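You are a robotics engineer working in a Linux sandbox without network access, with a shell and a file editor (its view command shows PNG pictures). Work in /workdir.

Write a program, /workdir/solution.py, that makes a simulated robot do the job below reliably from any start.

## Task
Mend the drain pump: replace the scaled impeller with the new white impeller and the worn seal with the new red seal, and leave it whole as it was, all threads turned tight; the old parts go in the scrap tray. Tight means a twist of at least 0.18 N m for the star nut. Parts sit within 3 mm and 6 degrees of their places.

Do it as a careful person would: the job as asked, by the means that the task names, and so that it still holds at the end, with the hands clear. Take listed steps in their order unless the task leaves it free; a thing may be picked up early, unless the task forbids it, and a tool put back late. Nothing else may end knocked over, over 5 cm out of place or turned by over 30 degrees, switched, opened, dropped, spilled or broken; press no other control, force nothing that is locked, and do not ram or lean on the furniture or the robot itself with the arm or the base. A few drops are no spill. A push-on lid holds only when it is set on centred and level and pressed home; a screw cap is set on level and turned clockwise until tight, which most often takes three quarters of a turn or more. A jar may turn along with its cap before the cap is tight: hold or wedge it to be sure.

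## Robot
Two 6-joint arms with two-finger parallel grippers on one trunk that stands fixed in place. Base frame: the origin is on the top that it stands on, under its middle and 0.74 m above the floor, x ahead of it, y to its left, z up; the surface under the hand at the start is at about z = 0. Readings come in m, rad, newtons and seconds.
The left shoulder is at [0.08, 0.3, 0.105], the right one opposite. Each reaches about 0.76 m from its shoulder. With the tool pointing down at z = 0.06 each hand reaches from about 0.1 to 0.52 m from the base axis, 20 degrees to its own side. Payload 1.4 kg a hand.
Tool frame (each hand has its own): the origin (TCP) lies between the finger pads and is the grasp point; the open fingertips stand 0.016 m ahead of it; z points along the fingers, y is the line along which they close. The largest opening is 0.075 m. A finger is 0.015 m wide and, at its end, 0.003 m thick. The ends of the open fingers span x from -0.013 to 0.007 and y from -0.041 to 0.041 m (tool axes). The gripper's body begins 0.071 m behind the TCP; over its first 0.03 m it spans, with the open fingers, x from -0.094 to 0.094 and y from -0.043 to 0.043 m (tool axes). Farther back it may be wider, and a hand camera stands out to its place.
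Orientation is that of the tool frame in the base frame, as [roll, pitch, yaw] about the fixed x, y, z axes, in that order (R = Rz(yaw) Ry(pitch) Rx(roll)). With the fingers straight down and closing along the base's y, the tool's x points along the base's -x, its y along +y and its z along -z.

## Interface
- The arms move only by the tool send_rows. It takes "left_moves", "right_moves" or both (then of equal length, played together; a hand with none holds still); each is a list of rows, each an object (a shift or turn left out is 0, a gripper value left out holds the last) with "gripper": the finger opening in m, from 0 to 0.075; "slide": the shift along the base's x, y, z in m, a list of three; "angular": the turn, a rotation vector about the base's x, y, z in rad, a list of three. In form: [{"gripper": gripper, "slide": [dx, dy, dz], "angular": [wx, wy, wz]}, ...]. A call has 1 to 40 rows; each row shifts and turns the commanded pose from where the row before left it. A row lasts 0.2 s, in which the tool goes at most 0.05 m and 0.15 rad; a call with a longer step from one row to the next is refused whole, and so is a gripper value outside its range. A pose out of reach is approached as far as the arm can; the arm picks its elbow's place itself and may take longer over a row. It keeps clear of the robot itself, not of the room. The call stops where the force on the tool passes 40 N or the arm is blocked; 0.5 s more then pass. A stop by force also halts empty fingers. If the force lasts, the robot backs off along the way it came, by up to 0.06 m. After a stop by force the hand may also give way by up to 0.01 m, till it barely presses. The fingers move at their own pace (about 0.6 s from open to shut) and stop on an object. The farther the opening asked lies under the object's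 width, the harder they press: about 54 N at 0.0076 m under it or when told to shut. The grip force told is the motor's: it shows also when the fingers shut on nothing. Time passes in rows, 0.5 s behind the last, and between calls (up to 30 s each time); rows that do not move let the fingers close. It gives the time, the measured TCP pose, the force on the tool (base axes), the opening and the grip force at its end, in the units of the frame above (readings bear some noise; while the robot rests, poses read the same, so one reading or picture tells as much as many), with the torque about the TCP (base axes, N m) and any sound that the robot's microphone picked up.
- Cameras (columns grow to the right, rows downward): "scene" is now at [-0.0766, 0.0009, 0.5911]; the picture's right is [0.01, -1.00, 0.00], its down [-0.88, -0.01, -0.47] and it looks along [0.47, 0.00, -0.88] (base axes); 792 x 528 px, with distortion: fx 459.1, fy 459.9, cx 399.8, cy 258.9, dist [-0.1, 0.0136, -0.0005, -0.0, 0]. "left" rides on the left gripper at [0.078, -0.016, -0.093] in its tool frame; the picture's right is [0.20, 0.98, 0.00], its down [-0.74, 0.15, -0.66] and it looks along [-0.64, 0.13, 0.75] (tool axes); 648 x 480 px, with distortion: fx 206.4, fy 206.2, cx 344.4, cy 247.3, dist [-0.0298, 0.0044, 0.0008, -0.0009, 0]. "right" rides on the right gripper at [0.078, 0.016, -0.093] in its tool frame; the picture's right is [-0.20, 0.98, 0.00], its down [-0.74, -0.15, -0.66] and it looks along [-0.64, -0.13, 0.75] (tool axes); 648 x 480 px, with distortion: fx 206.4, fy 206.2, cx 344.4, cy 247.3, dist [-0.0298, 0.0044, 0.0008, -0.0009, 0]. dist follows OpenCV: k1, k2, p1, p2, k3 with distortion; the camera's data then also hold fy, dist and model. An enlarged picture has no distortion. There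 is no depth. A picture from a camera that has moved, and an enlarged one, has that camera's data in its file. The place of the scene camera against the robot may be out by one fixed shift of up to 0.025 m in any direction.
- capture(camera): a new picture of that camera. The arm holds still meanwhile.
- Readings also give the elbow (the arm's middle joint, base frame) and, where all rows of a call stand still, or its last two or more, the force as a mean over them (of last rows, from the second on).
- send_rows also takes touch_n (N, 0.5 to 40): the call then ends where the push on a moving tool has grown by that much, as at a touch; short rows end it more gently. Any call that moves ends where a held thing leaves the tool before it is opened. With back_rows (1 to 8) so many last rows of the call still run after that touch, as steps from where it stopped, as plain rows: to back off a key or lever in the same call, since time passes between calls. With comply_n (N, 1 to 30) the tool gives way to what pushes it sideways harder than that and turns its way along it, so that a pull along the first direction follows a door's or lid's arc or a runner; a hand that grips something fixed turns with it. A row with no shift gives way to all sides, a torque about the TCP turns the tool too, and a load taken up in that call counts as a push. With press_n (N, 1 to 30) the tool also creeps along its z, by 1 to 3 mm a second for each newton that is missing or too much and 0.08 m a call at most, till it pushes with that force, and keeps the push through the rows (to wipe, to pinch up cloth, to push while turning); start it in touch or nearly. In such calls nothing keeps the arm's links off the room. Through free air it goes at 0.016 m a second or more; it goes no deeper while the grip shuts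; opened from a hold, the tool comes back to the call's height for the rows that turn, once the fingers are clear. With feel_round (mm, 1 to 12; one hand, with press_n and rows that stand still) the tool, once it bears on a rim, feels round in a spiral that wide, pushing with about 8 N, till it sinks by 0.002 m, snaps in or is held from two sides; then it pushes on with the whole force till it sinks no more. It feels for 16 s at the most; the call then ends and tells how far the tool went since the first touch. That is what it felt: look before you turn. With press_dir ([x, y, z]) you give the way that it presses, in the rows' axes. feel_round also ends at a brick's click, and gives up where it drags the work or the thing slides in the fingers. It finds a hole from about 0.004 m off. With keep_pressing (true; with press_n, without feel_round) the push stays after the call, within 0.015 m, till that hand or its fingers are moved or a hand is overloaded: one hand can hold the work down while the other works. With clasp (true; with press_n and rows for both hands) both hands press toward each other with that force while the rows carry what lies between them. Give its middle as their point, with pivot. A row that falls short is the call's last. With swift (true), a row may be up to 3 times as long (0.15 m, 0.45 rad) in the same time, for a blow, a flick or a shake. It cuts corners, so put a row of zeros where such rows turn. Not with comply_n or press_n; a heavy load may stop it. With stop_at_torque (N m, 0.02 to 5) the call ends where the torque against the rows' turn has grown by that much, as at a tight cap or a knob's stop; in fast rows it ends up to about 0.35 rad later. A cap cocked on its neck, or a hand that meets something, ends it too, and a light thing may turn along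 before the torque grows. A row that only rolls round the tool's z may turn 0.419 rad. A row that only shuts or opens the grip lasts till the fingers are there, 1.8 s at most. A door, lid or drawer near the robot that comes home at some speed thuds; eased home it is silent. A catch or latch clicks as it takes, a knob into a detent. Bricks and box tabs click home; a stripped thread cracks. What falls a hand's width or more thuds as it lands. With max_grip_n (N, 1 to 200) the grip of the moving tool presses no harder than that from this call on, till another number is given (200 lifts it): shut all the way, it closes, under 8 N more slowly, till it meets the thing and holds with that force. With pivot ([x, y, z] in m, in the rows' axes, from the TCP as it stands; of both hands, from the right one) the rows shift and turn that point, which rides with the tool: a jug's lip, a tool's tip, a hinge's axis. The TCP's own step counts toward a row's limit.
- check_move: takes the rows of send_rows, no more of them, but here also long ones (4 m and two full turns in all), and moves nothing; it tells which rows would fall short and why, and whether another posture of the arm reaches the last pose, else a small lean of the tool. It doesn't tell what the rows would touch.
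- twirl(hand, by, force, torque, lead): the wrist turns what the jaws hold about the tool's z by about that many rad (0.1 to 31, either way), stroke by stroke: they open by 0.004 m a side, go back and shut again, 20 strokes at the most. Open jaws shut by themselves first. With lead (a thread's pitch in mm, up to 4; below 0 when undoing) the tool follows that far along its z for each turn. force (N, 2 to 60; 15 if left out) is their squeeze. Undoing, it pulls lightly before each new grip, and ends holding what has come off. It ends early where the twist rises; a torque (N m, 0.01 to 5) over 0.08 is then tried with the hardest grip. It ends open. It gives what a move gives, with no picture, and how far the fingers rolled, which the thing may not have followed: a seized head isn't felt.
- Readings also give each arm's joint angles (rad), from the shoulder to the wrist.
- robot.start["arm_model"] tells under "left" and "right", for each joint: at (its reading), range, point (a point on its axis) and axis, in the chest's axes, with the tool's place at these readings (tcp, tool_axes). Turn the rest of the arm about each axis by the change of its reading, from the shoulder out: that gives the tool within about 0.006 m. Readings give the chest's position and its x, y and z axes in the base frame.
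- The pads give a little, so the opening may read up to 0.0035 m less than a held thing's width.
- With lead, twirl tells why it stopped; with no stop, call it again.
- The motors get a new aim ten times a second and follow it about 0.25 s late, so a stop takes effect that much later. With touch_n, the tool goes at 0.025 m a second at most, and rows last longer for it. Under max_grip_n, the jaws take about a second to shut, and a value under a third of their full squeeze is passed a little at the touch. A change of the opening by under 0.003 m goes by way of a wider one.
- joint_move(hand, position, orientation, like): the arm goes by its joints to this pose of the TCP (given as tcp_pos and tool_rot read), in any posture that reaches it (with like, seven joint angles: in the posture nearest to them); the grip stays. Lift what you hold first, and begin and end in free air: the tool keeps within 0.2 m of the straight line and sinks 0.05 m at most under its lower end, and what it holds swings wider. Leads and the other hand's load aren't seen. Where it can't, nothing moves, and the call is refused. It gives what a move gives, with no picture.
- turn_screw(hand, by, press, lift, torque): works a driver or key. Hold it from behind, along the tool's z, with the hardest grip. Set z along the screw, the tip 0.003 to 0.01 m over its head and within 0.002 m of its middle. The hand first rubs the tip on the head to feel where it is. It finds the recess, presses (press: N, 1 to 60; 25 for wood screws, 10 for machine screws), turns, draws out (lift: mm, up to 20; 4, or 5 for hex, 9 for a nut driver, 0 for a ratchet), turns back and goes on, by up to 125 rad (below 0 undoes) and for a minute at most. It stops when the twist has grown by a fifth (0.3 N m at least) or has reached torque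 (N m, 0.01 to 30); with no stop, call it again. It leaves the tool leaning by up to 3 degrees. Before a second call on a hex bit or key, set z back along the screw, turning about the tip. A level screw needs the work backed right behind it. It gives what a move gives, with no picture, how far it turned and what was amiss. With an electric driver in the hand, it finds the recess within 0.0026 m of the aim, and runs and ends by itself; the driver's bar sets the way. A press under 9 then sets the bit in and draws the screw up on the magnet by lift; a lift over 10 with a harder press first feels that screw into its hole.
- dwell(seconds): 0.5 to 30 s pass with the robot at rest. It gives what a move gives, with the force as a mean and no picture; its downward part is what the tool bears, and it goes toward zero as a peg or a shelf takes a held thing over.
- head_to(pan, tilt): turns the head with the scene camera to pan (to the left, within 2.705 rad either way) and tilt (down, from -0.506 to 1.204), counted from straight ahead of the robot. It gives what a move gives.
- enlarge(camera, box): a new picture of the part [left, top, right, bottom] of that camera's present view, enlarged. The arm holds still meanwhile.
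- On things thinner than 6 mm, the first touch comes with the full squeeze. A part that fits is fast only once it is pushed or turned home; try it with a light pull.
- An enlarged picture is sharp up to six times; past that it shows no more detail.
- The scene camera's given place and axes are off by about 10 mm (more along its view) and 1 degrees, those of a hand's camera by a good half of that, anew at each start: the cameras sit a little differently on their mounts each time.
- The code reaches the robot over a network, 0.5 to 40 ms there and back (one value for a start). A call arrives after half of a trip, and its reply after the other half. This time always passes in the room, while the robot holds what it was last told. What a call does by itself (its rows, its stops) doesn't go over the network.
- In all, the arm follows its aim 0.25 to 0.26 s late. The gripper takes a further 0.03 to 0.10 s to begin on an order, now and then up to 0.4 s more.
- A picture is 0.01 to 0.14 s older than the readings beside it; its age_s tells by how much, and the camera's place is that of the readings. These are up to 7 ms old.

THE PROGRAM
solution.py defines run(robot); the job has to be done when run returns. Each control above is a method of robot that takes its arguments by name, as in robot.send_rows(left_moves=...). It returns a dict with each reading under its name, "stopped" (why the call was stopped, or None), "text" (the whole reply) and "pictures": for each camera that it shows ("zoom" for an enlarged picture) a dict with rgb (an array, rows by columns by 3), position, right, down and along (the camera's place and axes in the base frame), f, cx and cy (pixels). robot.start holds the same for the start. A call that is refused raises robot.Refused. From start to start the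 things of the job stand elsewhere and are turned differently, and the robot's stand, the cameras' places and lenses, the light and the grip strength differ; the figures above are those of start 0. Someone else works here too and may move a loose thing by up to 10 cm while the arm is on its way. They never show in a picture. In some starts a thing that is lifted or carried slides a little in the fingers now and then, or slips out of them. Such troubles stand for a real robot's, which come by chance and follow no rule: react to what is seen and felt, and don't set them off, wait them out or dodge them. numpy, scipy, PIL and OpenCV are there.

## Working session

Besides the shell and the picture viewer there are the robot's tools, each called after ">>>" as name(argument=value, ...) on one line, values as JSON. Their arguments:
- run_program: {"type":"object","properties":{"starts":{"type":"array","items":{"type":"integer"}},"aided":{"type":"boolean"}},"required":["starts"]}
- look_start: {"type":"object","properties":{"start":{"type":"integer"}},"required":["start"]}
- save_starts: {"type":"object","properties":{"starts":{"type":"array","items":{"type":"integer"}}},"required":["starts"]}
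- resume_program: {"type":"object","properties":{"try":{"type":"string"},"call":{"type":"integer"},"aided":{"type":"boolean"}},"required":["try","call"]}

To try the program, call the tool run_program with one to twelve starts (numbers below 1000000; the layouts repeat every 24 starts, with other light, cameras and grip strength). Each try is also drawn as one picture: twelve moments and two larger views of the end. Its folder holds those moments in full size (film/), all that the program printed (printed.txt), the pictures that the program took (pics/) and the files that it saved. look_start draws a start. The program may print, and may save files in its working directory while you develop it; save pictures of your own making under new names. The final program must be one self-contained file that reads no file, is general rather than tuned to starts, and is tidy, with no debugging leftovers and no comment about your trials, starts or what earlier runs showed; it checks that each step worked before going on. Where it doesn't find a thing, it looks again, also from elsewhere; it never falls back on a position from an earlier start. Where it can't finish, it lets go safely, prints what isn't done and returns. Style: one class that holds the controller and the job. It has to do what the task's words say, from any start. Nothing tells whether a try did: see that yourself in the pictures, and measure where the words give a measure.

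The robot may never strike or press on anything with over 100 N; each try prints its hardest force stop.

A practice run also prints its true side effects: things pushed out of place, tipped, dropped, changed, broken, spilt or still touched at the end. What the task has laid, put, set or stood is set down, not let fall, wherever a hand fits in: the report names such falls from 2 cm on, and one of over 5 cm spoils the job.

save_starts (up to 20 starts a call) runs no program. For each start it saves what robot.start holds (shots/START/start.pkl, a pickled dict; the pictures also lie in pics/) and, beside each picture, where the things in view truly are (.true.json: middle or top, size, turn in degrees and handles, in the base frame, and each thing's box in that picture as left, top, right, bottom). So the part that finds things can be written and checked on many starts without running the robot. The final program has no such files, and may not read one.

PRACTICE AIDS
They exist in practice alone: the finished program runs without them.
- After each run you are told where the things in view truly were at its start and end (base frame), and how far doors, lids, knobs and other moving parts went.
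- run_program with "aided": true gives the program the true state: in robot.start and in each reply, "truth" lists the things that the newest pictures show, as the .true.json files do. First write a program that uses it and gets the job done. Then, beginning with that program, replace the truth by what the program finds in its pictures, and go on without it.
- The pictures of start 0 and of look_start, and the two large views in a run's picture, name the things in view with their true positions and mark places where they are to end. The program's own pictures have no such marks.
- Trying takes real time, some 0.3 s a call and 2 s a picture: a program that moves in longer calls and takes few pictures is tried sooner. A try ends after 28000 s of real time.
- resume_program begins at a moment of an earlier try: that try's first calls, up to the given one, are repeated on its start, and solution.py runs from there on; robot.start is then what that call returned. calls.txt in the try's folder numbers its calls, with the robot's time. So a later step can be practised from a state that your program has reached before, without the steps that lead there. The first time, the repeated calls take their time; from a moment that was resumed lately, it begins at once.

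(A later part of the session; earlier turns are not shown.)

```bash
cd /workdir; cat src/a_geom.py src/b_parts.py
```

```text
"""Mend the drain pump: strip it, scrap the worn parts, fit the new ones, close it up.

Lengths are in millimetres and angles in radians; poses are 4 x 4 matrices.
"""
from itertools import chain

import cv2
import numpy as np
from scipy.spatial import ConvexHull
from scipy.spatial.transform import Rotation


# ---------------------------------------------------------------- rigid motions

DOWN = np.diag([-1.0, 1.0, -1.0])


def turn(vector):
    return cv2.Rodrigues(np.array(vector, float))[0]


def turn_of(rotation):
    skew = (rotation - rotation.T)[[2, 0, 1], [1, 2, 0]] / 2
    sine, cosine = np.linalg.norm(skew), (np.trace(rotation) - 1) / 2
    if cosine < -0.99:
        return Rotation.from_matrix(rotation).as_rotvec()
    return skew * np.arctan2(sine, cosine) / max(sine, 1e-12)


def pose(position=(0, 0, 0), rotation=np.eye(3)):
    matrix = np.eye(4)
    matrix[:3, :3], matrix[:3, 3] = rotation, position
    return matrix


def upright(position, yaw=0.0):
    return pose(position, turn([0, 0, yaw]))


def raised(matrix, height):
    return pose((0, 0, height)) @ matrix


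def twist(step):
    return pose(step[:3], turn(step[3:]))


def twist_of(matrix):
    return np.r_[matrix[:3, 3], turn_of(matrix[:3, :3])]


def inverse(matrix):
    return pose(-matrix[:3, :3].T @ matrix[:3, 3], matrix[:3, :3].T)


def apply(matrix, points):
    return np.asarray(points) @ matrix[:3, :3].T + matrix[:3, 3]


def squared_up(rotation):
    left, _, right = np.linalg.svd(rotation)
    return left @ right


def yaw_of(matrix):
    return np.arctan2(matrix[1, 0] - matrix[0, 1], matrix[0, 0] + matrix[1, 1])


def lean_of(matrix):
    return np.arccos(np.clip(matrix[2, 2], -1, 1))


def heading_of(matrix):
    return np.arctan2(matrix[1, 2], matrix[0, 2])


def wrapped(angle, period=2 * np.pi):
    return (angle + period / 2) % period - period / 2


def unit(vectors):
    return vectors / (np.linalg.norm(vectors, axis=-1, keepdims=True) + 1e-12)


# ---------------------------------------------------------------- shapes

def around(radius, z, count, at=(0, 0), lobes=0.0):
    angle = (np.arange(count) + 0.5) * 2 * np.pi / count
    radius = radius - lobes * np.cos(6 * angle)
    return np.c_[at[0] + radius * np.cos(angle), at[1] + radius * np.sin(angle), np.full(count, z)]


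def outline(points):
    """A closed curve as rows of a point and its tangent."""
    return np.c_[points, unit(np.roll(points, -1, 0) - np.roll(points, 1, 0))]


def circle(radius, z, count, at=(0, 0), lobes=0.0):
    return outline(around(radius, z, count, at, lobes))


def segment(start, end, count):
    start, span = np.array(start, float), np.subtract(end, start)
    return np.c_[start + (np.arange(count)[:, None] + 0.5) / count * span, np.tile(unit(span), (count, 1))]


def rectangle(x0, x1, y, z, count, corner=0.0):
    return np.vstack([segment((x, corner - y, z), (x, y - corner, z), count) for x in (x0, x1)]
                     + [segment((x0 + corner, s, z), (x1 - corner, s, z), count) for s in (-y, y)])


def spun(rows, angles):
    """Copies of points, or of points with tangents, turned about z."""
    rows = np.asarray(rows, float)
    return np.vstack([(rows.reshape(-1, 3) @ turn([0, 0, a]).T).reshape(rows.shape) for a in angles])


def tube(radius, z0, z1, at=(0, 0), bore=0.0):
    return ("tube", np.array(at, float), z0, z1, bore, radius)


def hull(corners):
    return ("hull", ConvexHull(corners).equations)


def box(low, high, yaw=0.0):
    corners = [(x, y, z) for x in (low[0], high[0]) for y in (low[1], high[1]) for z in (low[2], high[2])]
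    return hull(spun(corners, [yaw]))


def lathe(profile, count, at=(0, 0), lobes=0.0):
    """The corners of an (r, z) profile that runs anticlockwise, each with the normals of its two faces."""
    faces = unit(np.diff(np.array(profile, float), axis=0))
    rows = []
    for (radius, z), *pair in zip(profile[1:], faces, faces[1:]):
        curve = circle(radius, z, count, at, lobes)
        outward = np.cross(curve[:, 3:], (0, 0, 1))
        rows.append(np.hstack([curve] + [outward * dz - (0, 0, dr) for dr, dz in pair]))
    return np.vstack(rows)


def shape(curves=(), rims=(), rods=(), solids=(), **more):
    """What a camera sees of a thing: curves always, rims and rods (start, end, radius, count) in outline only."""
    curves, rims = np.vstack([np.empty((0, 6)), *curves]), np.vstack([np.empty((0, 12)), *rims])
    points = np.vstack([curves[:, :3], rims[:, :3]])
    return dict(curves=curves, rims=rims, points=points, rods=list(rods), solids=list(solids), **more)


def edges_from(thing, eye):
    rims = thing["rims"]
    toward = eye - rims[:, :3]
    rows = [thing["curves"], rims[(toward * rims[:, 6:9]).sum(1) * (toward * rims[:, 9:]).sum(1) < 0, :6]]
    for start, end, radius, count in thing["rods"]:
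        axis = segment(start, end, count)
        toward = eye - axis[0, :3]
        toward -= axis[0, 3:] * (toward @ axis[0, 3:])
        cosine = min(1.0, radius / np.linalg.norm(toward))
        aside = np.cross(axis[0, 3:], unit(toward)) * np.sqrt(1 - cosine ** 2)
        rows += [axis + np.r_[radius * (cosine * unit(toward) + side * aside), 0, 0, 0] for side in (1, -1)]
    return np.vstack(rows)


def through_disc(start, step, radius):
    a, b = (step * step).sum(1) + 1e-12, (start * step).sum(1)
    square = b * b - a * ((start * start).sum(1) - radius ** 2)
    root = np.sqrt(np.maximum(square, 0))
    return np.where(square > 0, (-b - root) / a, 9e9), np.where(square > 0, (root - b) / a, 9e9)


def hidden(points, eye, solids, skin):
    """Which points have a solid, shrunk by skin, between them and the eye."""
    ray = eye - points + 1e-9
    blocked = np.zeros(len(points), bool)
    for kind, *size in solids:
        if kind == "tube":
            at, z0, z1, bore, radius = size
            ends = (np.array([[z0 + skin], [z1 - skin]]) - points[:, 2]) / ray[:, 2]
            enter, leave = through_disc(points[:, :2] - at, ray[:, :2], radius - skin)
            enter, leave = np.maximum(enter, ends.min(0)).clip(0), np.minimum(leave, ends.max(0)).clip(None, 1)
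            hit = leave > enter
            if bore:
                first, last = through_disc(points[:, :2] - at, ray[:, :2], bore + skin)
                hit &= (enter < first) | (leave > last)
        else:
            normals, offsets = size[0][:, :3].T, size[0][:, 3]
            rate = ray @ normals
            meet = -(points @ normals + offsets + skin) / rate
            hit = np.where(rate >= 0, meet, 1).min(1).clip(None, 1) > np.where(rate < 0, meet, 0).max(1).clip(0)
        blocked |= hit
    return blocked


def distance_to(points, solids):
    """A lower bound of each point's distance from the solids; negative inside."""
    nearest = np.full(len(points), 1e3)
    for kind, *size in solids:
        if kind == "tube":
            at, z0, z1, bore, radius = size
            out = np.linalg.norm(points[:, :2] - at, axis=1)
            gap = np.max([out - radius, bore - out if bore else out - radius, z0 - points[:, 2], points[:, 2] - z1], 0)
        else:
            gap = (points @ size[0][:, :3].T + size[0][:, 3]).max(1)
        nearest = np.minimum(nearest, gap)
    return nearest


# ---------------------------------------------------------------- the gripper and the parts

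FINGER_CORNERS = np.array([[7.2, 2.5, 15.5], [7.4, 7.4, -12.0], [6.6, -0.1, 15.0], [-3.8, 0.1, 15.3], [-16.8, 0.1, 0.8],
                           [-52.1, 2.6, -38.0], [7.55, 22.0, -47.3], [-9, 0.1, 9.5], [7.3, 22.8, -48.7],
                           [6.3, 24.0, -70.1]])
FINGER_EDGES = [(-1, 0, 1, 14), (1, 0, 1, 14), (-1, 0, 2, 2), (1, 0, 2, 2), (1, 2, 3, 5), (1, 3, 4, 10), (1, 4, 5, 14),
                (-1, 7, 4, 6), (-1, 4, 5, 14), (-1, 1, 6, 14), (1, 1, 8, 14), (1, 8, 9, 10)]
FINGER_SECTIONS = [(15.5, -4, 2.5), (-12, -29, 7.4), (-70, -82, 30)]  # z, rearmost x, thickness


def finger_shape(hand, width):
    mirror = 1 if hand == "left" else -1
    corners = FINGER_CORNERS + [0, width / 2, 0]
    return shape([segment(*corners[[a, b]] * [1, side * mirror, 1], count) for side, a, b, count in FINGER_EDGES])


def finger_solids(width):
    return [hull([(x, side * (width / 2 + y), z) for z, rear, thick in FINGER_SECTIONS[k:k + 2]
                  for x in (rear, 7.4) for y in (0, thick)]) for side in (1, -1) for k in (0, 1)]


THIRDS, QUARTERS = np.radians([0, 120, 240]), np.radians([0, 90, 180, 270])
STUDS = spun([(58, 0, 0)], THIRDS)[:, :2]


def gripper_points(width):
    """Points all over the fingers, the gripper's body and its camera, in the tool's frame."""
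    z = np.linspace(15.5, -70, 15)
    rear, thick = (np.interp(-z, [-s[0] for s in FINGER_SECTIONS], [s[k] for s in FINGER_SECTIONS]) for k in (1, 2))
    fingers = [np.c_[rear + (7.4 - rear) * a, side * (width / 2 + thick * b), z]
               for side in (1, -1) for a in np.linspace(0, 1, 5) for b in (0, 0.5 + a / 2)]
    body = [(x, y, -71) for x in np.linspace(-94, 94, 15) for y in np.linspace(-1, 1, 9) * (66 if x < 10 else 36)]
    return np.vstack(fingers + [body, np.add(body, (0, 0, -30)), around(55, -170, 8)])


def on_x(points, height):
    """Points made round the z axis, laid round a level axis along x instead."""
    return points[:, [2, 0, 1]] + (0, 0, height)


def patch(xs, ys, z):
    return np.array([(x, y, z) for x in xs for y in ys], float)


SEAL_SECTION = [(24.7, 0), (27.3, 0), (28.45, 1.15), (28.45, 4.5), (27.3, 5.65), (24.7, 5.65), (23.4, 4.35), (23.4, 1.3)]
ARM_OF_RING = np.vstack([segment((26, y, 3.85), (49, y, 3.85), 10) for y in (-6.95, 6.95)]
                        + [circle(3.75, 3.85, 12, (58, 0)), circle(10.05, 3.85, 28, (58, 0))[np.r_[:10, 18:28]]])
VANE = np.vstack([segment((7, y, 43.7), (18.8, y, 43.7), 6) for y in (-0.93, 0.93)]
                 + [segment((18.8, y, 36.5), (18.8, y, 43.5), 3) for y in (-0.93, 0.93)])

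# colour: what marks show and gaps do not. period: the turn that leaves it looking the same, 0 if any does.
# grip: height of the TCP above its foot. behind: how far off the TCP the pads hold it best.
# holds: where the pads can take it, the usual way first, as radius, height, width there and finger opening.
# entry: how far above its seat it first meets the pump. rests: tilts in which it stays on level ground.
# body: the room it needs when set down. bulk: what the hand keeps clear of, if more than its solids.
PUMP = shape(
    curves=[rectangle(-89.6, 79.8, 84.65, 11.9, 30), circle(20.3, 67.5, 30)]
    + [circle(5.05, 13.2, 16, (x, y)) for x in (-81, 71) for y in (-76, 76)]
    + [circle(r, z, count, at) for at in STUDS for r, z, count in ((8, 88.5, 20), (2, 103.5, 8))],
    rods=[((*at, 14), (*at, 80), 4.85, 14) for at in STUDS],
    solids=[tube(25.5, 12, 56), tube(23.2, 56, 67, bore=20.3), box((-52, -16, 12), (-44, 16, 82)),
            box((-20, -28, 12), (52, 28, 46)), box((-89.6, -84.6, 0), (79.8, 84.6, 11.9))]
    + [tube(r, z0, z1, at) for at in STUDS for r, z0, z1 in ((4.85, 12, 86), (8, 85.5, 88.5), (3, 88, 103.5))],
    period=2 * np.pi, marks=rectangle(-82, 72, 77, 12, 6, 10)[:, :3],
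    gaps=rectangle(-100, 90, 95, 12, 6)[:, :3])
NUT = shape(
    rims=[lathe([(0, 12), (11.6, 12), (13, 13.7), (13, 23.65), (11.15, 26), (0, 26)], 60, lobes=0.92),
          lathe([(0, 0), (7.5, 0), (7.5, 12)], 24)],
    curves=[circle(4.2, 0, 12)], rods=[((0, 0, 1), (0, 0, 11), 7.5, 6)],
    solids=[tube(7.5, 0, 12), tube(12, 13, 24), tube(10.3, 24, 26)],
    colour="dark", period=np.pi / 3, marks=np.vstack([around(9, 22, 10), around(4, 22, 4)]), gaps=around(21, 16, 14),
    grip=21, behind=3, holds=[(0, 18, 25.2, 40), (0, 4.5, 14.8, 26)], entry=11.5, rests=(0, 1.17, 1.57, np.pi),
    body=around(14, 26, 12))
RING = shape(
    curves=[circle(24.55, 18, 48), circle(18.75, 18, 48), spun(ARM_OF_RING, THIRDS)],
    solids=[tube(24.5, 0, 17.9, bore=18.8)] + [box((22, -7, 0), (50, 7, 3.8), a) for a in THIRDS]
    + [tube(10, 0, 3.8, at, 3.8) for at in STUDS],
    colour="pale", period=2 * np.pi / 3,
    marks=np.vstack([around(21.6, 18, 12), spun(patch((40, 46, 51, 65), (-3, 3), 4), THIRDS)]),
    gaps=spun(np.vstack([patch((44, 58), (-18, 18), 4), patch((-42, -58), (-10, 10), 4)]), THIRDS),
    grip=23, holds=[(0, 11, 49.5, 64)], entry=34, rests=(0, np.pi),
    body=np.vstack([around(25, 18, 12), spun(patch((38, 52, 67), (-9, 9), 4), THIRDS)]))
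HOUSING = shape(
    curves=[circle(13.9, 61, 48), circle(18.1, 59.2, 48), circle(28.6, 25.5, 60), circle(28.6, 0, 60),
            circle(24.6, 0, 48), outline(on_x(around(9.5, -65.7, 30), 11.9))],
    rods=[((0, 0, 29), (0, 0, 58), 18.1, 8), ((0, 0, 2), (0, 0, 24), 28.6, 6), ((-31, 0, 11.9), (-57, 0, 11.9), 9.05, 26)],
    solids=[tube(18, 25, 59), tube(28.4, 0, 25.3), hull(on_x(np.vstack([around(9, x, 12) for x in (-66, 0)]), 11.9))],
    colour="cream", period=2 * np.pi,
    marks=np.vstack([around(23, 27, 12), patch((-38, -46, -54, -60), (-4, 4), 16)]),
    gaps=np.vstack([around(44, 22, 12)[np.r_[:5, 7:12]], patch((-50, -60), (-19, 19), 12)]),
    grip=55, holds=[(0, 46, 35.5, 52), (0, 13, 57, 70)], entry=19, rests=(0, 1.6, 1.87, np.pi),
    body=np.vstack([around(29, 27, 14), patch((-44, -66), (-10, 10), 22)]))
SEAL = shape(
    rims=[lathe(SEAL_SECTION + SEAL_SECTION[:2], 60)], solids=[tube(27.3, 1.3, 4.3, bore=24.7)],
    colour="red", period=0, marks=around(26, 4, 20), gaps=np.vstack([around(16, 4, 8), around(36, 4, 12)]),
    grip=11.5, holds=[(0, 2.8, 56, 68), (26, 2.8, 5, 22)], entry=11.5, rests=(0,), body=around(29, 5, 14))
IMPELLER = shape(
    curves=[circle(5.2, 54, 16), circle(6.2, 53, 16), circle(19.05, 36, 40), circle(19.05, 33, 40), circle(9.95, 1.3, 20),
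            circle(9.95, 26.7, 20), spun(VANE, QUARTERS)],
    rods=[((0, 0, 3), (0, 0, 26.5), 9.95, 10), ((0, 0, 44), (0, 0, 52), 6.2, 4)],
    solids=[tube(9.8, 1.5, 26.7), tube(6, 26, 33), tube(18.9, 33, 36), tube(6.1, 36, 53)]
    + [box((-18.7, -0.9, 36), (18.7, 0.9, 43.6), a) for a in QUARTERS[:2]],
    colour="white", period=np.pi / 2, marks=np.vstack([around(15, 39, 12), around(7, 42, 6)]), gaps=around(27, 39, 16),
    grip=62.5, holds=[(0, 52, 11.5, 26), (0, 14, 19.7, 46)], entry=31, rests=(0, 1.29, 2.3), body=around(19, 46, 10))
TRAY = shape(
    curves=[rectangle(-85, 85, 60, 30, 20, 12)], solids=[box((-85, -60, 0), (85, 60, 4))]
    + [box((-85, 56, 0), (85, 60, 29.5), a) for a in (0, np.pi)] + [box((81, -60, 0), (85, 60, 29.5), a) for a in (0, np.pi)],
    bulk=[box((-85, -60, 0), (85, 60, 4))] + [box(low, (89, 64, 37), a) for low in ((-89, 52, 0), (77, -64, 0)) for a in (0, np.pi)],
    colour="yellow", period=np.pi, marks=rectangle(-78, 78, 53, 28, 7)[:, :3], gaps=rectangle(-94, 94, 69, 24, 7)[:, :3])
STAND = shape(
    curves=[rows for s in (1, -1) for rows in (
        segment((33, 200 * s, 2), (87, 200 * s, 2), 16), segment((26, 340 * s, 2), (26, 390 * s, 2), 8),
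        *[segment((x, 208 * s, 2), (x, 260 * s, 2), 12) for x in (26, 94)],
        *[circle(3.1, 2, 6, (x, y * s)) for x in (40, 80) for y in (210, 250)])])
STAND_SOLIDS = [tube(55, 0, 60), tube(48, 0, 600), tube(52, 0, 140, (60, 300)), tube(52, 0, 140, (60, -300))]


def centre_of(part):
    return np.array([0, 0, (part["points"][:, 2].min() + part["points"][:, 2].max()) / 2])


# Each part's shape and its seat on the pump.
NUTS = ["first nut", "second nut", "third nut"]
PARTS = {name: (NUT, pose((*at, 92))) for name, at in zip(NUTS, STUDS)} | {
    "clamp ring": (RING, pose((0, 0, 88.1))), "housing": (HOUSING, pose((0, 0, 61))),
    "worn seal": (SEAL, pose((0, 0, 56.3))), "red seal": (SEAL, pose((0, 0, 56.3))),
    "scaled impeller": (IMPELLER, pose((0, 0, 26))), "white impeller": (IMPELLER, pose((0, 0, 26))),
    "scrap tray": (TRAY, None)}
SCRAP = {"worn seal": "grey", "scaled impeller": "tan"}
COLOUR_OF = {name: part["colour"] for name, (part, _) in PARTS.items()} | SCRAP
SPARE_BLOCK_HEIGHT = 17.6

# Ranges of blueness, greenness and brightness, as logarithms and relative to the table top.
COLOURS = dict(
    table=((-0.17, 0.15), (-0.07, 0.07), (-0.7, 0.4)), pale=((-0.8, -0.2), (-0.1, 0.1), (-0.45, 1)),
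    white=((-0.62, -0.22), (-0.08, 0.08), (-0.1, 1)), cream=((-0.9, -0.42), (-0.05, 0.14), (-0.4, 1)),
    dark=((-0.9, -0.22), (-0.12, 0.12), (-3, -0.4)), red=((-4, -0.85), (-2, -0.2), (-1, 1)),
    yellow=((-4, -1.0), (0.2, 2), (-1, 1)), tan=((-1.4, -0.72), (-0.16, 0.11), (-1.6, 0.6)),
    brass=((-4, -0.85), (0.04, 2), (-3, 1.5)), grey=((-1.0, -0.2), (-0.1, 0.14), (-0.9, 0.05)))
```

```bash
cd /workdir; cat src/c_vision.py src/d_arm.py
```

```text
# ---------------------------------------------------------------- fitting shapes to pictures

def view_of(picture):
    """An undistorted picture with its camera's data."""
    rgb = picture["rgb"].astype(np.float32)
    axes = squared_up(np.column_stack([picture["right"], picture["down"], picture["along"]]))
    return dict(rgb=rgb, f=float(picture["f"]), centre=np.array([picture["cx"], picture["cy"]], float),
                size=np.array(rgb.shape[1::-1]), camera=pose(np.array(picture["position"]) * 1e3, axes), slopes={})


def project(view, points):
    return points[..., :2] / np.maximum(points[..., 2:], 1.0) * view["f"] + view["centre"]


def sample(image, pixels):
    rows = pixels.reshape(len(pixels), -1, 2).astype(np.float32)
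    return cv2.remap(image, rows, None, cv2.INTER_LINEAR).reshape(*pixels.shape[:-1], -1)


def edge_strength(view, pixels, normals, blur):
    """The picture's slope across and along each edge, at a row of pixels for each edge point."""
    if blur not in view["slopes"]:
        smooth = cv2.GaussianBlur(np.sqrt(view["rgb"] + 4) * 16, (0, 0), blur)
        view["slopes"][blur] = [cv2.Sobel(smooth, cv2.CV_32F, *order) / 8 for order in ((1, 0), (0, 1))]
    gx, gy = (sample(slope, pixels) for slope in view["slopes"][blur])
    nx, ny = normals.T[:, :, None, None].astype(np.float32)
    return np.linalg.norm(gx * nx + gy * ny, axis=-1), np.linalg.norm(gy * nx - gx * ny, axis=-1)


def visible_edges(view, thing, placed, others):
    """placed takes the thing into the camera's frame; others are (solids, placed) that may hide it."""
    eye = inverse(placed)[:3, 3]
    edges = edges_from(thing, eye)
    points = apply(placed, edges[:, :3])
    pixels = project(view, points)
    seen = (points[:, 2] > 20) & ((pixels > 3) & (pixels < view["size"] - 4)).all(1)
    seen &= ~hidden(edges[:, :3], eye, thing["solids"], 0.25)
    for solids, other in others:
        back = inverse(other)
        seen &= ~hidden(apply(back, points), back[:3, 3], solids, -0.7)
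    return edges[seen]


def drawn(view, edges, placed):
    pixels = project(view, apply(placed, edges[:, :3]))
    along = unit(project(view, apply(placed, edges[:, :3] + 0.1 * edges[:, 3:])) - pixels)
    return pixels, np.c_[-along[:, 1], along[:, 0]]


def nearest_edges(view, pixels, normals, reach):
    """How far along its normal each point finds an edge in the picture, and how surely."""
    blur = 1.0 if reach < 5 else 1.5
    steps = np.arange(-reach - 1, reach + 1.1, 0.5)
    across, along = edge_strength(view, pixels[:, None] + steps[:, None] * normals[:, None], normals, blur)
    middle = across[:, 1:-1]
    peak = (middle >= across[:, :-2]) & (middle > across[:, 2:]) & (middle > 1.5 / blur) & (middle > 2 * along[:, 1:-1])
    merit = np.where(peak, np.sqrt(middle) * np.exp(-1.5 * (steps[1:-1] / reach) ** 2), 0)
    best, found = merit.argmax(1) + 1, merit.max(1) > 0
    before, top, after = (across[np.arange(len(best)), best + k] for k in (-1, 0, 1))
    offset = steps[best] + 0.25 * (before - after) / np.minimum(before - 2 * top + after, -1e-6)
    return np.where(found, offset, 0), np.where(found, top * blur / (top * blur + 4), 0)


def refine(view, thing, placed, others, spread, expected=None, reaches=(8, 6, 4, 3, 2, 2)):
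    """Pull a shape onto the picture's edges; gives its pose, the share of edges met and the fit's covariance."""
    expected = placed if expected is None else expected
    prior, damping = np.diag(1 / np.square(spread)), np.diag([0, 0, 0, 0, 0, 1e4])
    for reach in reaches:
        edges = visible_edges(view, thing, placed, others)
        if len(edges) < 20:
            return placed, 0.0, np.linalg.inv(prior)
        pixels, normals = drawn(view, edges, placed)
        offset, sureness = nearest_edges(view, pixels, normals, reach)
        targets = pixels + normals * offset[:, None]
        for _ in range(3):
            points = apply(placed, edges[:, :3])
            miss = ((targets - project(view, points)) * normals).sum(1)
            pull = np.c_[normals, -(normals * points[:, :2]).sum(1) / points[:, 2]] @ placed[:3, :3]
            pull *= view["f"] / points[:, 2:]
            jacobian = np.c_[pull, np.cross(edges[:, :3], pull)]
            weighted = jacobian.T * sureness / (1 + (miss / (0.3 * reach)) ** 2) ** 2
            covariance = np.linalg.inv(weighted @ jacobian + prior + damping)
            placed = placed @ twist(covariance @ (weighted @ miss - prior @ twist_of(inverse(expected) @ placed)))
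    return placed, float(np.mean((sureness > 0) & (np.abs(miss) < 1.2))), covariance


def edge_support(view, pixels, normals, blur):
    across, along = edge_strength(view, pixels, normals, blur)
    clean = np.maximum(across - 1.5 * along, 0)
    return (clean / (clean + 2)).mean(0)


def slide(view, thing, guesses, others, span, keep):
    """Slide each guessed pose up to span pixels over the picture; gives the best few."""
    steps = np.arange(-span, span + 0.1, max(2, span / 16))
    shifts = np.stack(np.meshgrid(steps, steps), -1).reshape(-1, 2)
    found = []
    for placed in guesses:
        edges = visible_edges(view, thing, placed, others)
        if len(edges) >= 20:
            edges = edges[::len(edges) // 150 + 1]
            pixels, normals = drawn(view, edges, placed)
            support = edge_support(view, pixels[:, None] + shifts, normals, 2.5)
            middle = apply(placed, edges[:, :3]).mean(0)
            ray = unit(np.r_[(project(view, middle) + shifts[support.argmax()] - view["centre"]) / view["f"], 1])
            found.append((support.max(), pose(rotation=turn(np.cross(unit(middle), ray))) @ placed))
    return [placed for _, placed in sorted(found, key=lambda item: -item[0])[:keep]]


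def best_turn(view, thing, placed, others, within):
    """Turn a thing about its own axis to where the picture shows what stands out from its round body."""
    def support(turned):
        edges = visible_edges(view, thing, turned, others)
        edges = edges[np.abs((unit(edges[:, :2]) * edges[:, 3:5]).sum(1)) + np.abs(edges[:, 5]) > 0.05]
        if len(edges) == 0:
            return 0.0
        pixels, normals = drawn(view, edges, turned)
        return (edge_support(view, pixels[:, None], normals, 2.5)[0] - 0.15) * len(edges)

    return max((placed @ upright((0, 0, 0), yaw) for yaw in np.linspace(-within, within, 61 if within < 1 else 281)), key=support)


def best_fit(view, thing, guesses, others, spread, expected=None):
    fits = [refine(view, thing, placed, others, spread, expected) for placed in guesses]
    return max(fits, key=lambda fit: fit[1], default=(expected, 0.0, None))


def tints(rgb):
    red, green, blue = np.log(cv2.GaussianBlur(rgb.astype(np.float32), (0, 0), 0.8) + 3).transpose(2, 0, 1)
    return np.dstack([blue - red, green - (red + blue) / 2, (red + green + blue) / 3])


def table_tint(rgb):
    """The tint of the blue table top, which fills much of a picture; other colours are judged against it."""
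    pixels = tints(rgb).reshape(-1, 3)
    bluish = pixels[(pixels[:, 0] > 0.1) & (np.abs(pixels[:, 1]) < 0.1) & (pixels[:, 2] > 4)]
    return np.median(bluish[np.abs(bluish[:, 0] - np.percentile(bluish[:, 0], 85)) < 0.08], axis=0)


def colour_map(view, colour):
    """How well each pixel matches a colour, from 0 to 1."""
    tint, (low, high) = tints(view["rgb"]) - view["table"], np.array(COLOURS[colour], np.float32).T
    return (np.minimum(tint - low, high - tint) / (0.1, 0.04, 0.16) + 0.5).clip(0, 1).min(-1).astype(np.float32)


def colour_at(view, matches, points):
    return sample(matches, project(view, apply(inverse(view["camera"]), points)))[..., 0]


def collar_agreement(view, where):
    """How well a picture agrees with where a nut would show its brass collar and where its head."""
    collar = np.vstack([around(radius, z, 12) for radius, z in ((5.5, 0), (7.5, 2), (7.5, 5), (7.5, 8))])
    head = np.vstack([around(radius, z, 12) for radius, z in ((10.5, 12), (12, 15), (12, 22), (8, 26), (4, 26))])
    points, eye = np.vstack([collar, head]), apply(inverse(where), view["camera"][:3, 3])
    brass = colour_at(view, colour_map(view, "brass"), apply(where, points))
    return np.r_[brass[:len(collar)], 1 - brass[len(collar):]][~hidden(points, eye, NUT["solids"], 0.4)].mean()


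def colour_spots(view, thing, colour, level, middle, half, keep):
    """The upright poses within half of middle at which the picture's colours agree best with a thing."""
    matches, step = colour_map(view, colour), 2.0
    size = np.abs(thing["gaps"][:, :2]).max() * 1.5 // step + 1
    xs, ys = (middle[k] + step * np.arange(-size - half[k] // step, size + half[k] // step + 1) for k in (0, 1))
    flat = np.stack(np.meshgrid(xs, ys, [level + np.median(thing["marks"][:, 2])], indexing="ij"), -1)[:, :, 0]
    above = cv2.GaussianBlur(colour_at(view, matches, flat), (0, 0), 0.8)
    yaws = np.arange(0, thing["period"], 0.1) if thing["period"] > 2 else np.zeros(1)
    scores = []
    for yaw in yaws:
        kernel = np.zeros((int(2 * size + 1),) * 2, np.float32)
        for points, weight in ((thing["marks"], 1), (thing["gaps"], -1)):
            np.add.at(kernel, tuple(np.rint(spun(points, [yaw])[:, :2] / step + size).astype(int).T), weight / len(points))
        scores.append(cv2.matchTemplate(above, kernel, cv2.TM_CCORR))
    scores, spots = np.array(scores), []
    for _ in range(keep):
        k, i, j = np.unravel_index(scores.argmax(), scores.shape)
        spots.append((scores[k, i, j], upright((xs[i + int(size)], ys[j + int(size)], level), yaws[k])))
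        alike = np.abs(wrapped(yaws - yaws[k], max(thing["period"], 1))) < 0.6
        scores[alike, max(0, i - 7):i + 8, max(0, j - 7):j + 8] = -1
    return spots


def all_turns(part):
    """Rotations spread evenly over all that make a part look different."""
    steps = np.arange(80 if part is SEAL else 160)
    return [turn([0, 0, heading]) @ turn([0, tilt, 0]) @ turn([0, 0, spin])
            for tilt, heading in zip(np.arccos(1 - steps / 79.5), steps * 2.39996)
            for spin in np.arange(0, max(part["period"] - 0.2, 0.1), 0.45)]


def from_above(view, place, size=260, grain=1.0):
    """A picture redrawn round a place as if its camera looked straight down, with grain mm to a pixel there."""
    camera = pose(view["camera"][:3, 3], DOWN)
    middle = apply(inverse(camera), place)
    pixels = np.stack(np.meshgrid(np.arange(size), np.arange(size), [size / 2]), -1)[:, :, 0]
    points = apply(inverse(view["camera"]) @ camera, middle + grain * (pixels - size / 2))
    smooth = cv2.GaussianBlur(view["rgb"], (0, 0), 0.4 * grain * view["f"] / np.linalg.norm(middle))
    rgb = cv2.remap(smooth, project(view, points).astype(np.float32), None, cv2.INTER_LINEAR, borderMode=cv2.BORDER_REPLICATE)
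    return dict(rgb=rgb, f=middle[2] / grain, centre=size / 2 - middle[:2] / grain, size=np.array([size, size]),
                camera=camera, table=view["table"], slopes={})


def edge_maps(view):
    """How clear an edge a picture has near each pixel, for each of eight directions."""
    pixels = np.stack(np.meshgrid(*map(np.arange, view["size"])), -1)
    maps = []
    for angle in np.arange(8) * np.pi / 8:
        across, along = edge_strength(view, pixels, np.tile([np.cos(angle), np.sin(angle)], (len(pixels), 1)), 0.6)
        clean = np.maximum(across - 1.5 * along, 0)
        maps.append(cv2.dilate(clean / (clean + 2), np.ones((3, 3))))
    return maps


def any_pose(view, part, colour, place, levels, half):
    """The poses that agree best with a picture's edges and colours for a part that lies anyhow within half of
    a place, with its lowest point at one of these levels."""
    view, found = from_above(view, place), []
    into, eye = inverse(view["camera"]), view["camera"][:3, 3]
    maps = np.array(edge_maps(view) + [colour_map(view, colour)])
    windows = np.lib.stride_tricks.sliding_window_view(maps, (2 * half + 1,) * 2, (1, 2))[..., ::2, ::2]
    for rotation in all_turns(part):
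        centred = pose(rotation=rotation) @ pose(-centre_of(part))
        for level in levels:
            scale = (eye[2] - level + apply(centred, part["points"])[:, 2].min()) / (eye[2] - place[2])
            placed = into @ pose(eye + scale * (place - eye)) @ centred
            edges = visible_edges(view, part, placed, ())
            pixels, normals = drawn(view, edges[::len(edges) // 90 + 1], placed)
            marks = project(view, apply(placed, part["marks"]))
            kinds = np.r_[np.rint(np.arctan2(*normals.T[::-1]) * 8 / np.pi).astype(int) % 8, [8] * len(marks)]
            x, y = np.rint(np.vstack([pixels, marks]) - half).astype(int).clip(0, windows.shape[1] - 1).T
            layers = windows[kinds, y, x]
            score = layers[:len(pixels)].mean(0) * (1 + layers[len(pixels):].mean(0))
            row, column = 2 * np.array(np.unravel_index(score.argmax(), score.shape)) - half
            found.append((score.max(), pose((scale * column, scale * row, 0)) @ placed))
    return [view["camera"] @ refine(view, part, placed, (), [2] * 3 + [0.2] * 3, reaches=(6, 4, 3, 2))[0]
            for _, placed in sorted(found, key=lambda item: -item[0])[:24]]
# ---------------------------------------------------------------- arm kinematics

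JOINTS = [0, 1, 3, 4, 5, 6]
PINCH, FINGERTIP = 11.0, 16.0  # along the fingers from the TCP
HEIGHT, WIDTH, OPENING = 1, 2, 3  # in a hold


def arm_from(start, hand):
    model, chest = start["arm_model"][hand], np.array(start["chest position"])
    return dict(at=np.array(model["at"])[JOINTS], range=np.array(model["range"])[JOINTS],
                points=(np.array(model["point"])[JOINTS] + chest) * 1e3, axes=unit(np.array(model["axis"])[JOINTS]),
                tool=pose((np.array(model["tcp"]) + chest) * 1e3, squared_up(np.array(model["tool_axes"]).T)))


def forward(arm, joints):
    """The tool's pose, with a point on each joint's axis and its direction."""
    rotation, shift, points, axes = np.eye(3), np.zeros(3), [], []
    for point, axis, angle in zip(arm["points"], arm["axes"], joints - arm["at"]):
        points.append(rotation @ point + shift)
        axes.append(rotation @ axis)
        rotation = rotation @ turn(axis * angle)
        shift = points[-1] - rotation @ point
    return pose(shift, rotation) @ arm["tool"], np.array(points), np.array(axes)


def bearing(arm, position):
    x, y = position[:2] - arm["points"][0, :2]
    return np.arctan2(y, x)


def wrist_of(arm, tool):
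    """The tool's lean (a level rotation vector) and roll, seen from the arm's own plane."""
    rotation = turn([0, 0, -bearing(arm, tool[:3, 3])]) @ tool[:3, :3] @ DOWN
    roll = yaw_of(rotation)
    return np.r_[turn_of(rotation @ turn([0, 0, -roll]))[:2], roll]


def tool_at(arm, position, wrist):
    return pose(position, turn([0, 0, bearing(arm, position)]) @ turn([*wrist[:2], 0]) @ turn([0, 0, wrist[2]]) @ DOWN)


def joints_for(arm, tool):
    """Joint angles for a pose, limits aside, and whether they reach it."""
    swivel, roll = bearing(arm, tool[:3, 3]) * arm["axes"][0, 2], -wrist_of(arm, tool)[2] * arm["axes"][5] @ arm["tool"][:3, 2]
    joints = np.array([swivel, 0.1, 1.7, 1.3, np.pi / 2, roll])
    weights = np.array([1, 1, 1, 200, 200, 200])
    for _ in range(25):
        reached, points, axes = forward(arm, joints)
        miss = np.r_[tool[:3, 3] - reached[:3, 3], turn_of(tool[:3, :3] @ reached[:3, :3].T)] * weights
        if np.abs(miss).max() < 1e-2:
            return joints, True
        jacobian = np.c_[np.cross(axes, reached[:3, 3] - points), axes] * weights
        step = np.linalg.solve(jacobian @ jacobian.T + 10 * np.eye(6), jacobian @ miss)
        joints = joints + step / max(1, np.abs(step).max() / 0.5)
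    return joints, False


def between(first, last, length, angle=0.13):
    """Poses from first (left out) to last, no farther apart than length and angle."""
    shift, spin = last[:3, 3] - first[:3, 3], turn_of(last[:3, :3] @ first[:3, :3].T)
    count = int(max(np.linalg.norm(shift) / length, np.linalg.norm(spin) / angle)) + 1
    return [pose(first[:3, 3] + shift * t, turn(spin * t) @ first[:3, :3]) for t in np.arange(1, count + 1) / count]


# ---------------------------------------------------------------- how parts lie and are held

def tipped(where):
    return lean_of(where) > 0.15


def settled(part, seen, within=0.15):
    """A pose as it is meant: upright if it nearly is, and a seal, which has no top, never upside down."""
    if part is SEAL and seen[2, 2] < 0:
        seen = seen @ pose(2 * centre_of(part), DOWN)
    return seen if lean_of(seen) > max(within, 0.35 * (part is NUT)) else upright(seen[:3, 3], yaw_of(seen))


def lying(part, rotation):
    """The pose of a part, turned thus, on level ground at the origin."""
    points = part["points"] @ rotation.T
    return pose(-np.r_[points[:, :2].mean(0), points[:, 2].min()] * tipped(rotation), rotation)


def nearest_turn(part, goal, now):
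    """The goal, turned as near to the part's present yaw as its symmetry allows."""
    gap = yaw_of(now) - yaw_of(goal)
    return goal @ upright((0, 0, 0), gap - (wrapped(gap, part["period"]) if part["period"] > 2 else 0))


def shift_of(part, old, new):
    """The least motion that takes a part from one pose to another."""
    if tipped(old) or tipped(new):
        rotation = turn(np.cross(old[:3, 2], new[:3, 2]))
    else:
        rotation = turn([0, 0, yaw_of(nearest_turn(part, new, old)) - yaw_of(old)])
    return pose(apply(new, centre_of(part)), rotation) @ pose(-apply(old, centre_of(part)))


def usual_grip(part, where, yaw, tilt):
    """The tool on an upright part, tilted about the line between the pads."""
    height = part["grip"] - PINCH + (4.5 if part is SEAL and where[2, 3] < 14 else 7 * tilt if part is IMPELLER else 0)
    rotation = turn([0, 0, yaw]) @ turn([0, -tilt, 0]) @ DOWN
    return pose(where[:3, 3] + (0, 0, height), rotation) @ pose((part.get("behind", 0), 0, -PINCH))


def odd_grips(part, where, hold):
    """The tool poses at one hold of a part that lies anyhow, in which nothing but the pads will touch it."""
    radius, height, width, opening = hold
    shut, wide = gripper_points(width + 2), gripper_points(opening)
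    lowest = apply(where, part["points"])[:, 2].min()
    for spin in np.arctan2(where[2, 0], -where[2, 1]) + np.arange(24) * np.pi / 12:
        across = np.array([np.cos(spin), np.sin(spin), 0])
        closing = where[:3, :3] @ across
        if abs(closing[2]) > 0.45:
            continue
        level = unit(np.cross((0, 0, 1), closing))
        frame = np.column_stack([level, closing, np.cross(level, closing)])
        for side in (0, np.pi) if radius else (0,):
            for tilt in np.arange(-7, 8) * 0.105:
                rotation = frame @ turn([0, 0, side]) @ turn([0, tilt, 0])
                tool = pose(apply(where, radius * across + (0, 0, height)), rotation) @ pose((-1.5, 0, -PINCH))
                sunk = max(0, lowest + 0.5 - apply(tool, wide[wide[:, 2] > 0])[:, 2].min())
                tool = backed(tool, sunk)
                if sunk < 4 and distance_to(apply(inverse(where) @ tool, np.vstack([shut, wide])), part["solids"]).min() > 0:
                    yield tool


def backed(tool, distance):
    """The tool, drawn back as nearly upward as it can go without a finger sweeping through what lies between them."""
    return pose(distance * unit((0, 0, 1) - tool[:3, 1] * tool[2, 1])) @ tool


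def footing(part, grasp, hold):
    """The ground under a held part, in the tool's frame, with the part as upright as the hand's bulk allows."""
    excess = lean_of(grasp @ pose(rotation=DOWN)) - 0.62 - hold[HEIGHT] / 125
    if excess < 0:
        return grasp
    tilt = max(excess, min((rest for rest in part["rests"] if rest > excess - 0.2), default=excess))
    return grasp @ inverse(lying(part, turn(-tilt * unit(np.cross((0, 0, 1), -grasp[2, :3])))))


def righting_grips(name, where):
    """The odd grips on a part, each with a cost that is the lower the better it can then be stood on its foot."""
    part, flip, grips = PARTS[name][0], pose(rotation=DOWN), []
    for k, hold in enumerate(part["holds"]):
        for tool in odd_grips(part, where, hold) if k or tipped(where) else ():
            grasp = inverse(tool) @ where
            ground = footing(part, grasp, hold)
            cost = 15 * k + 20 * (lean_of(tool @ flip) ** 2 + lean_of(ground @ flip) ** 2)
            grips.append((cost + (15 if name in SCRAP else 60) * lean_of(inverse(ground) @ grasp), hold, tool))
    return sorted(grips, key=lambda grip: grip[0])
```

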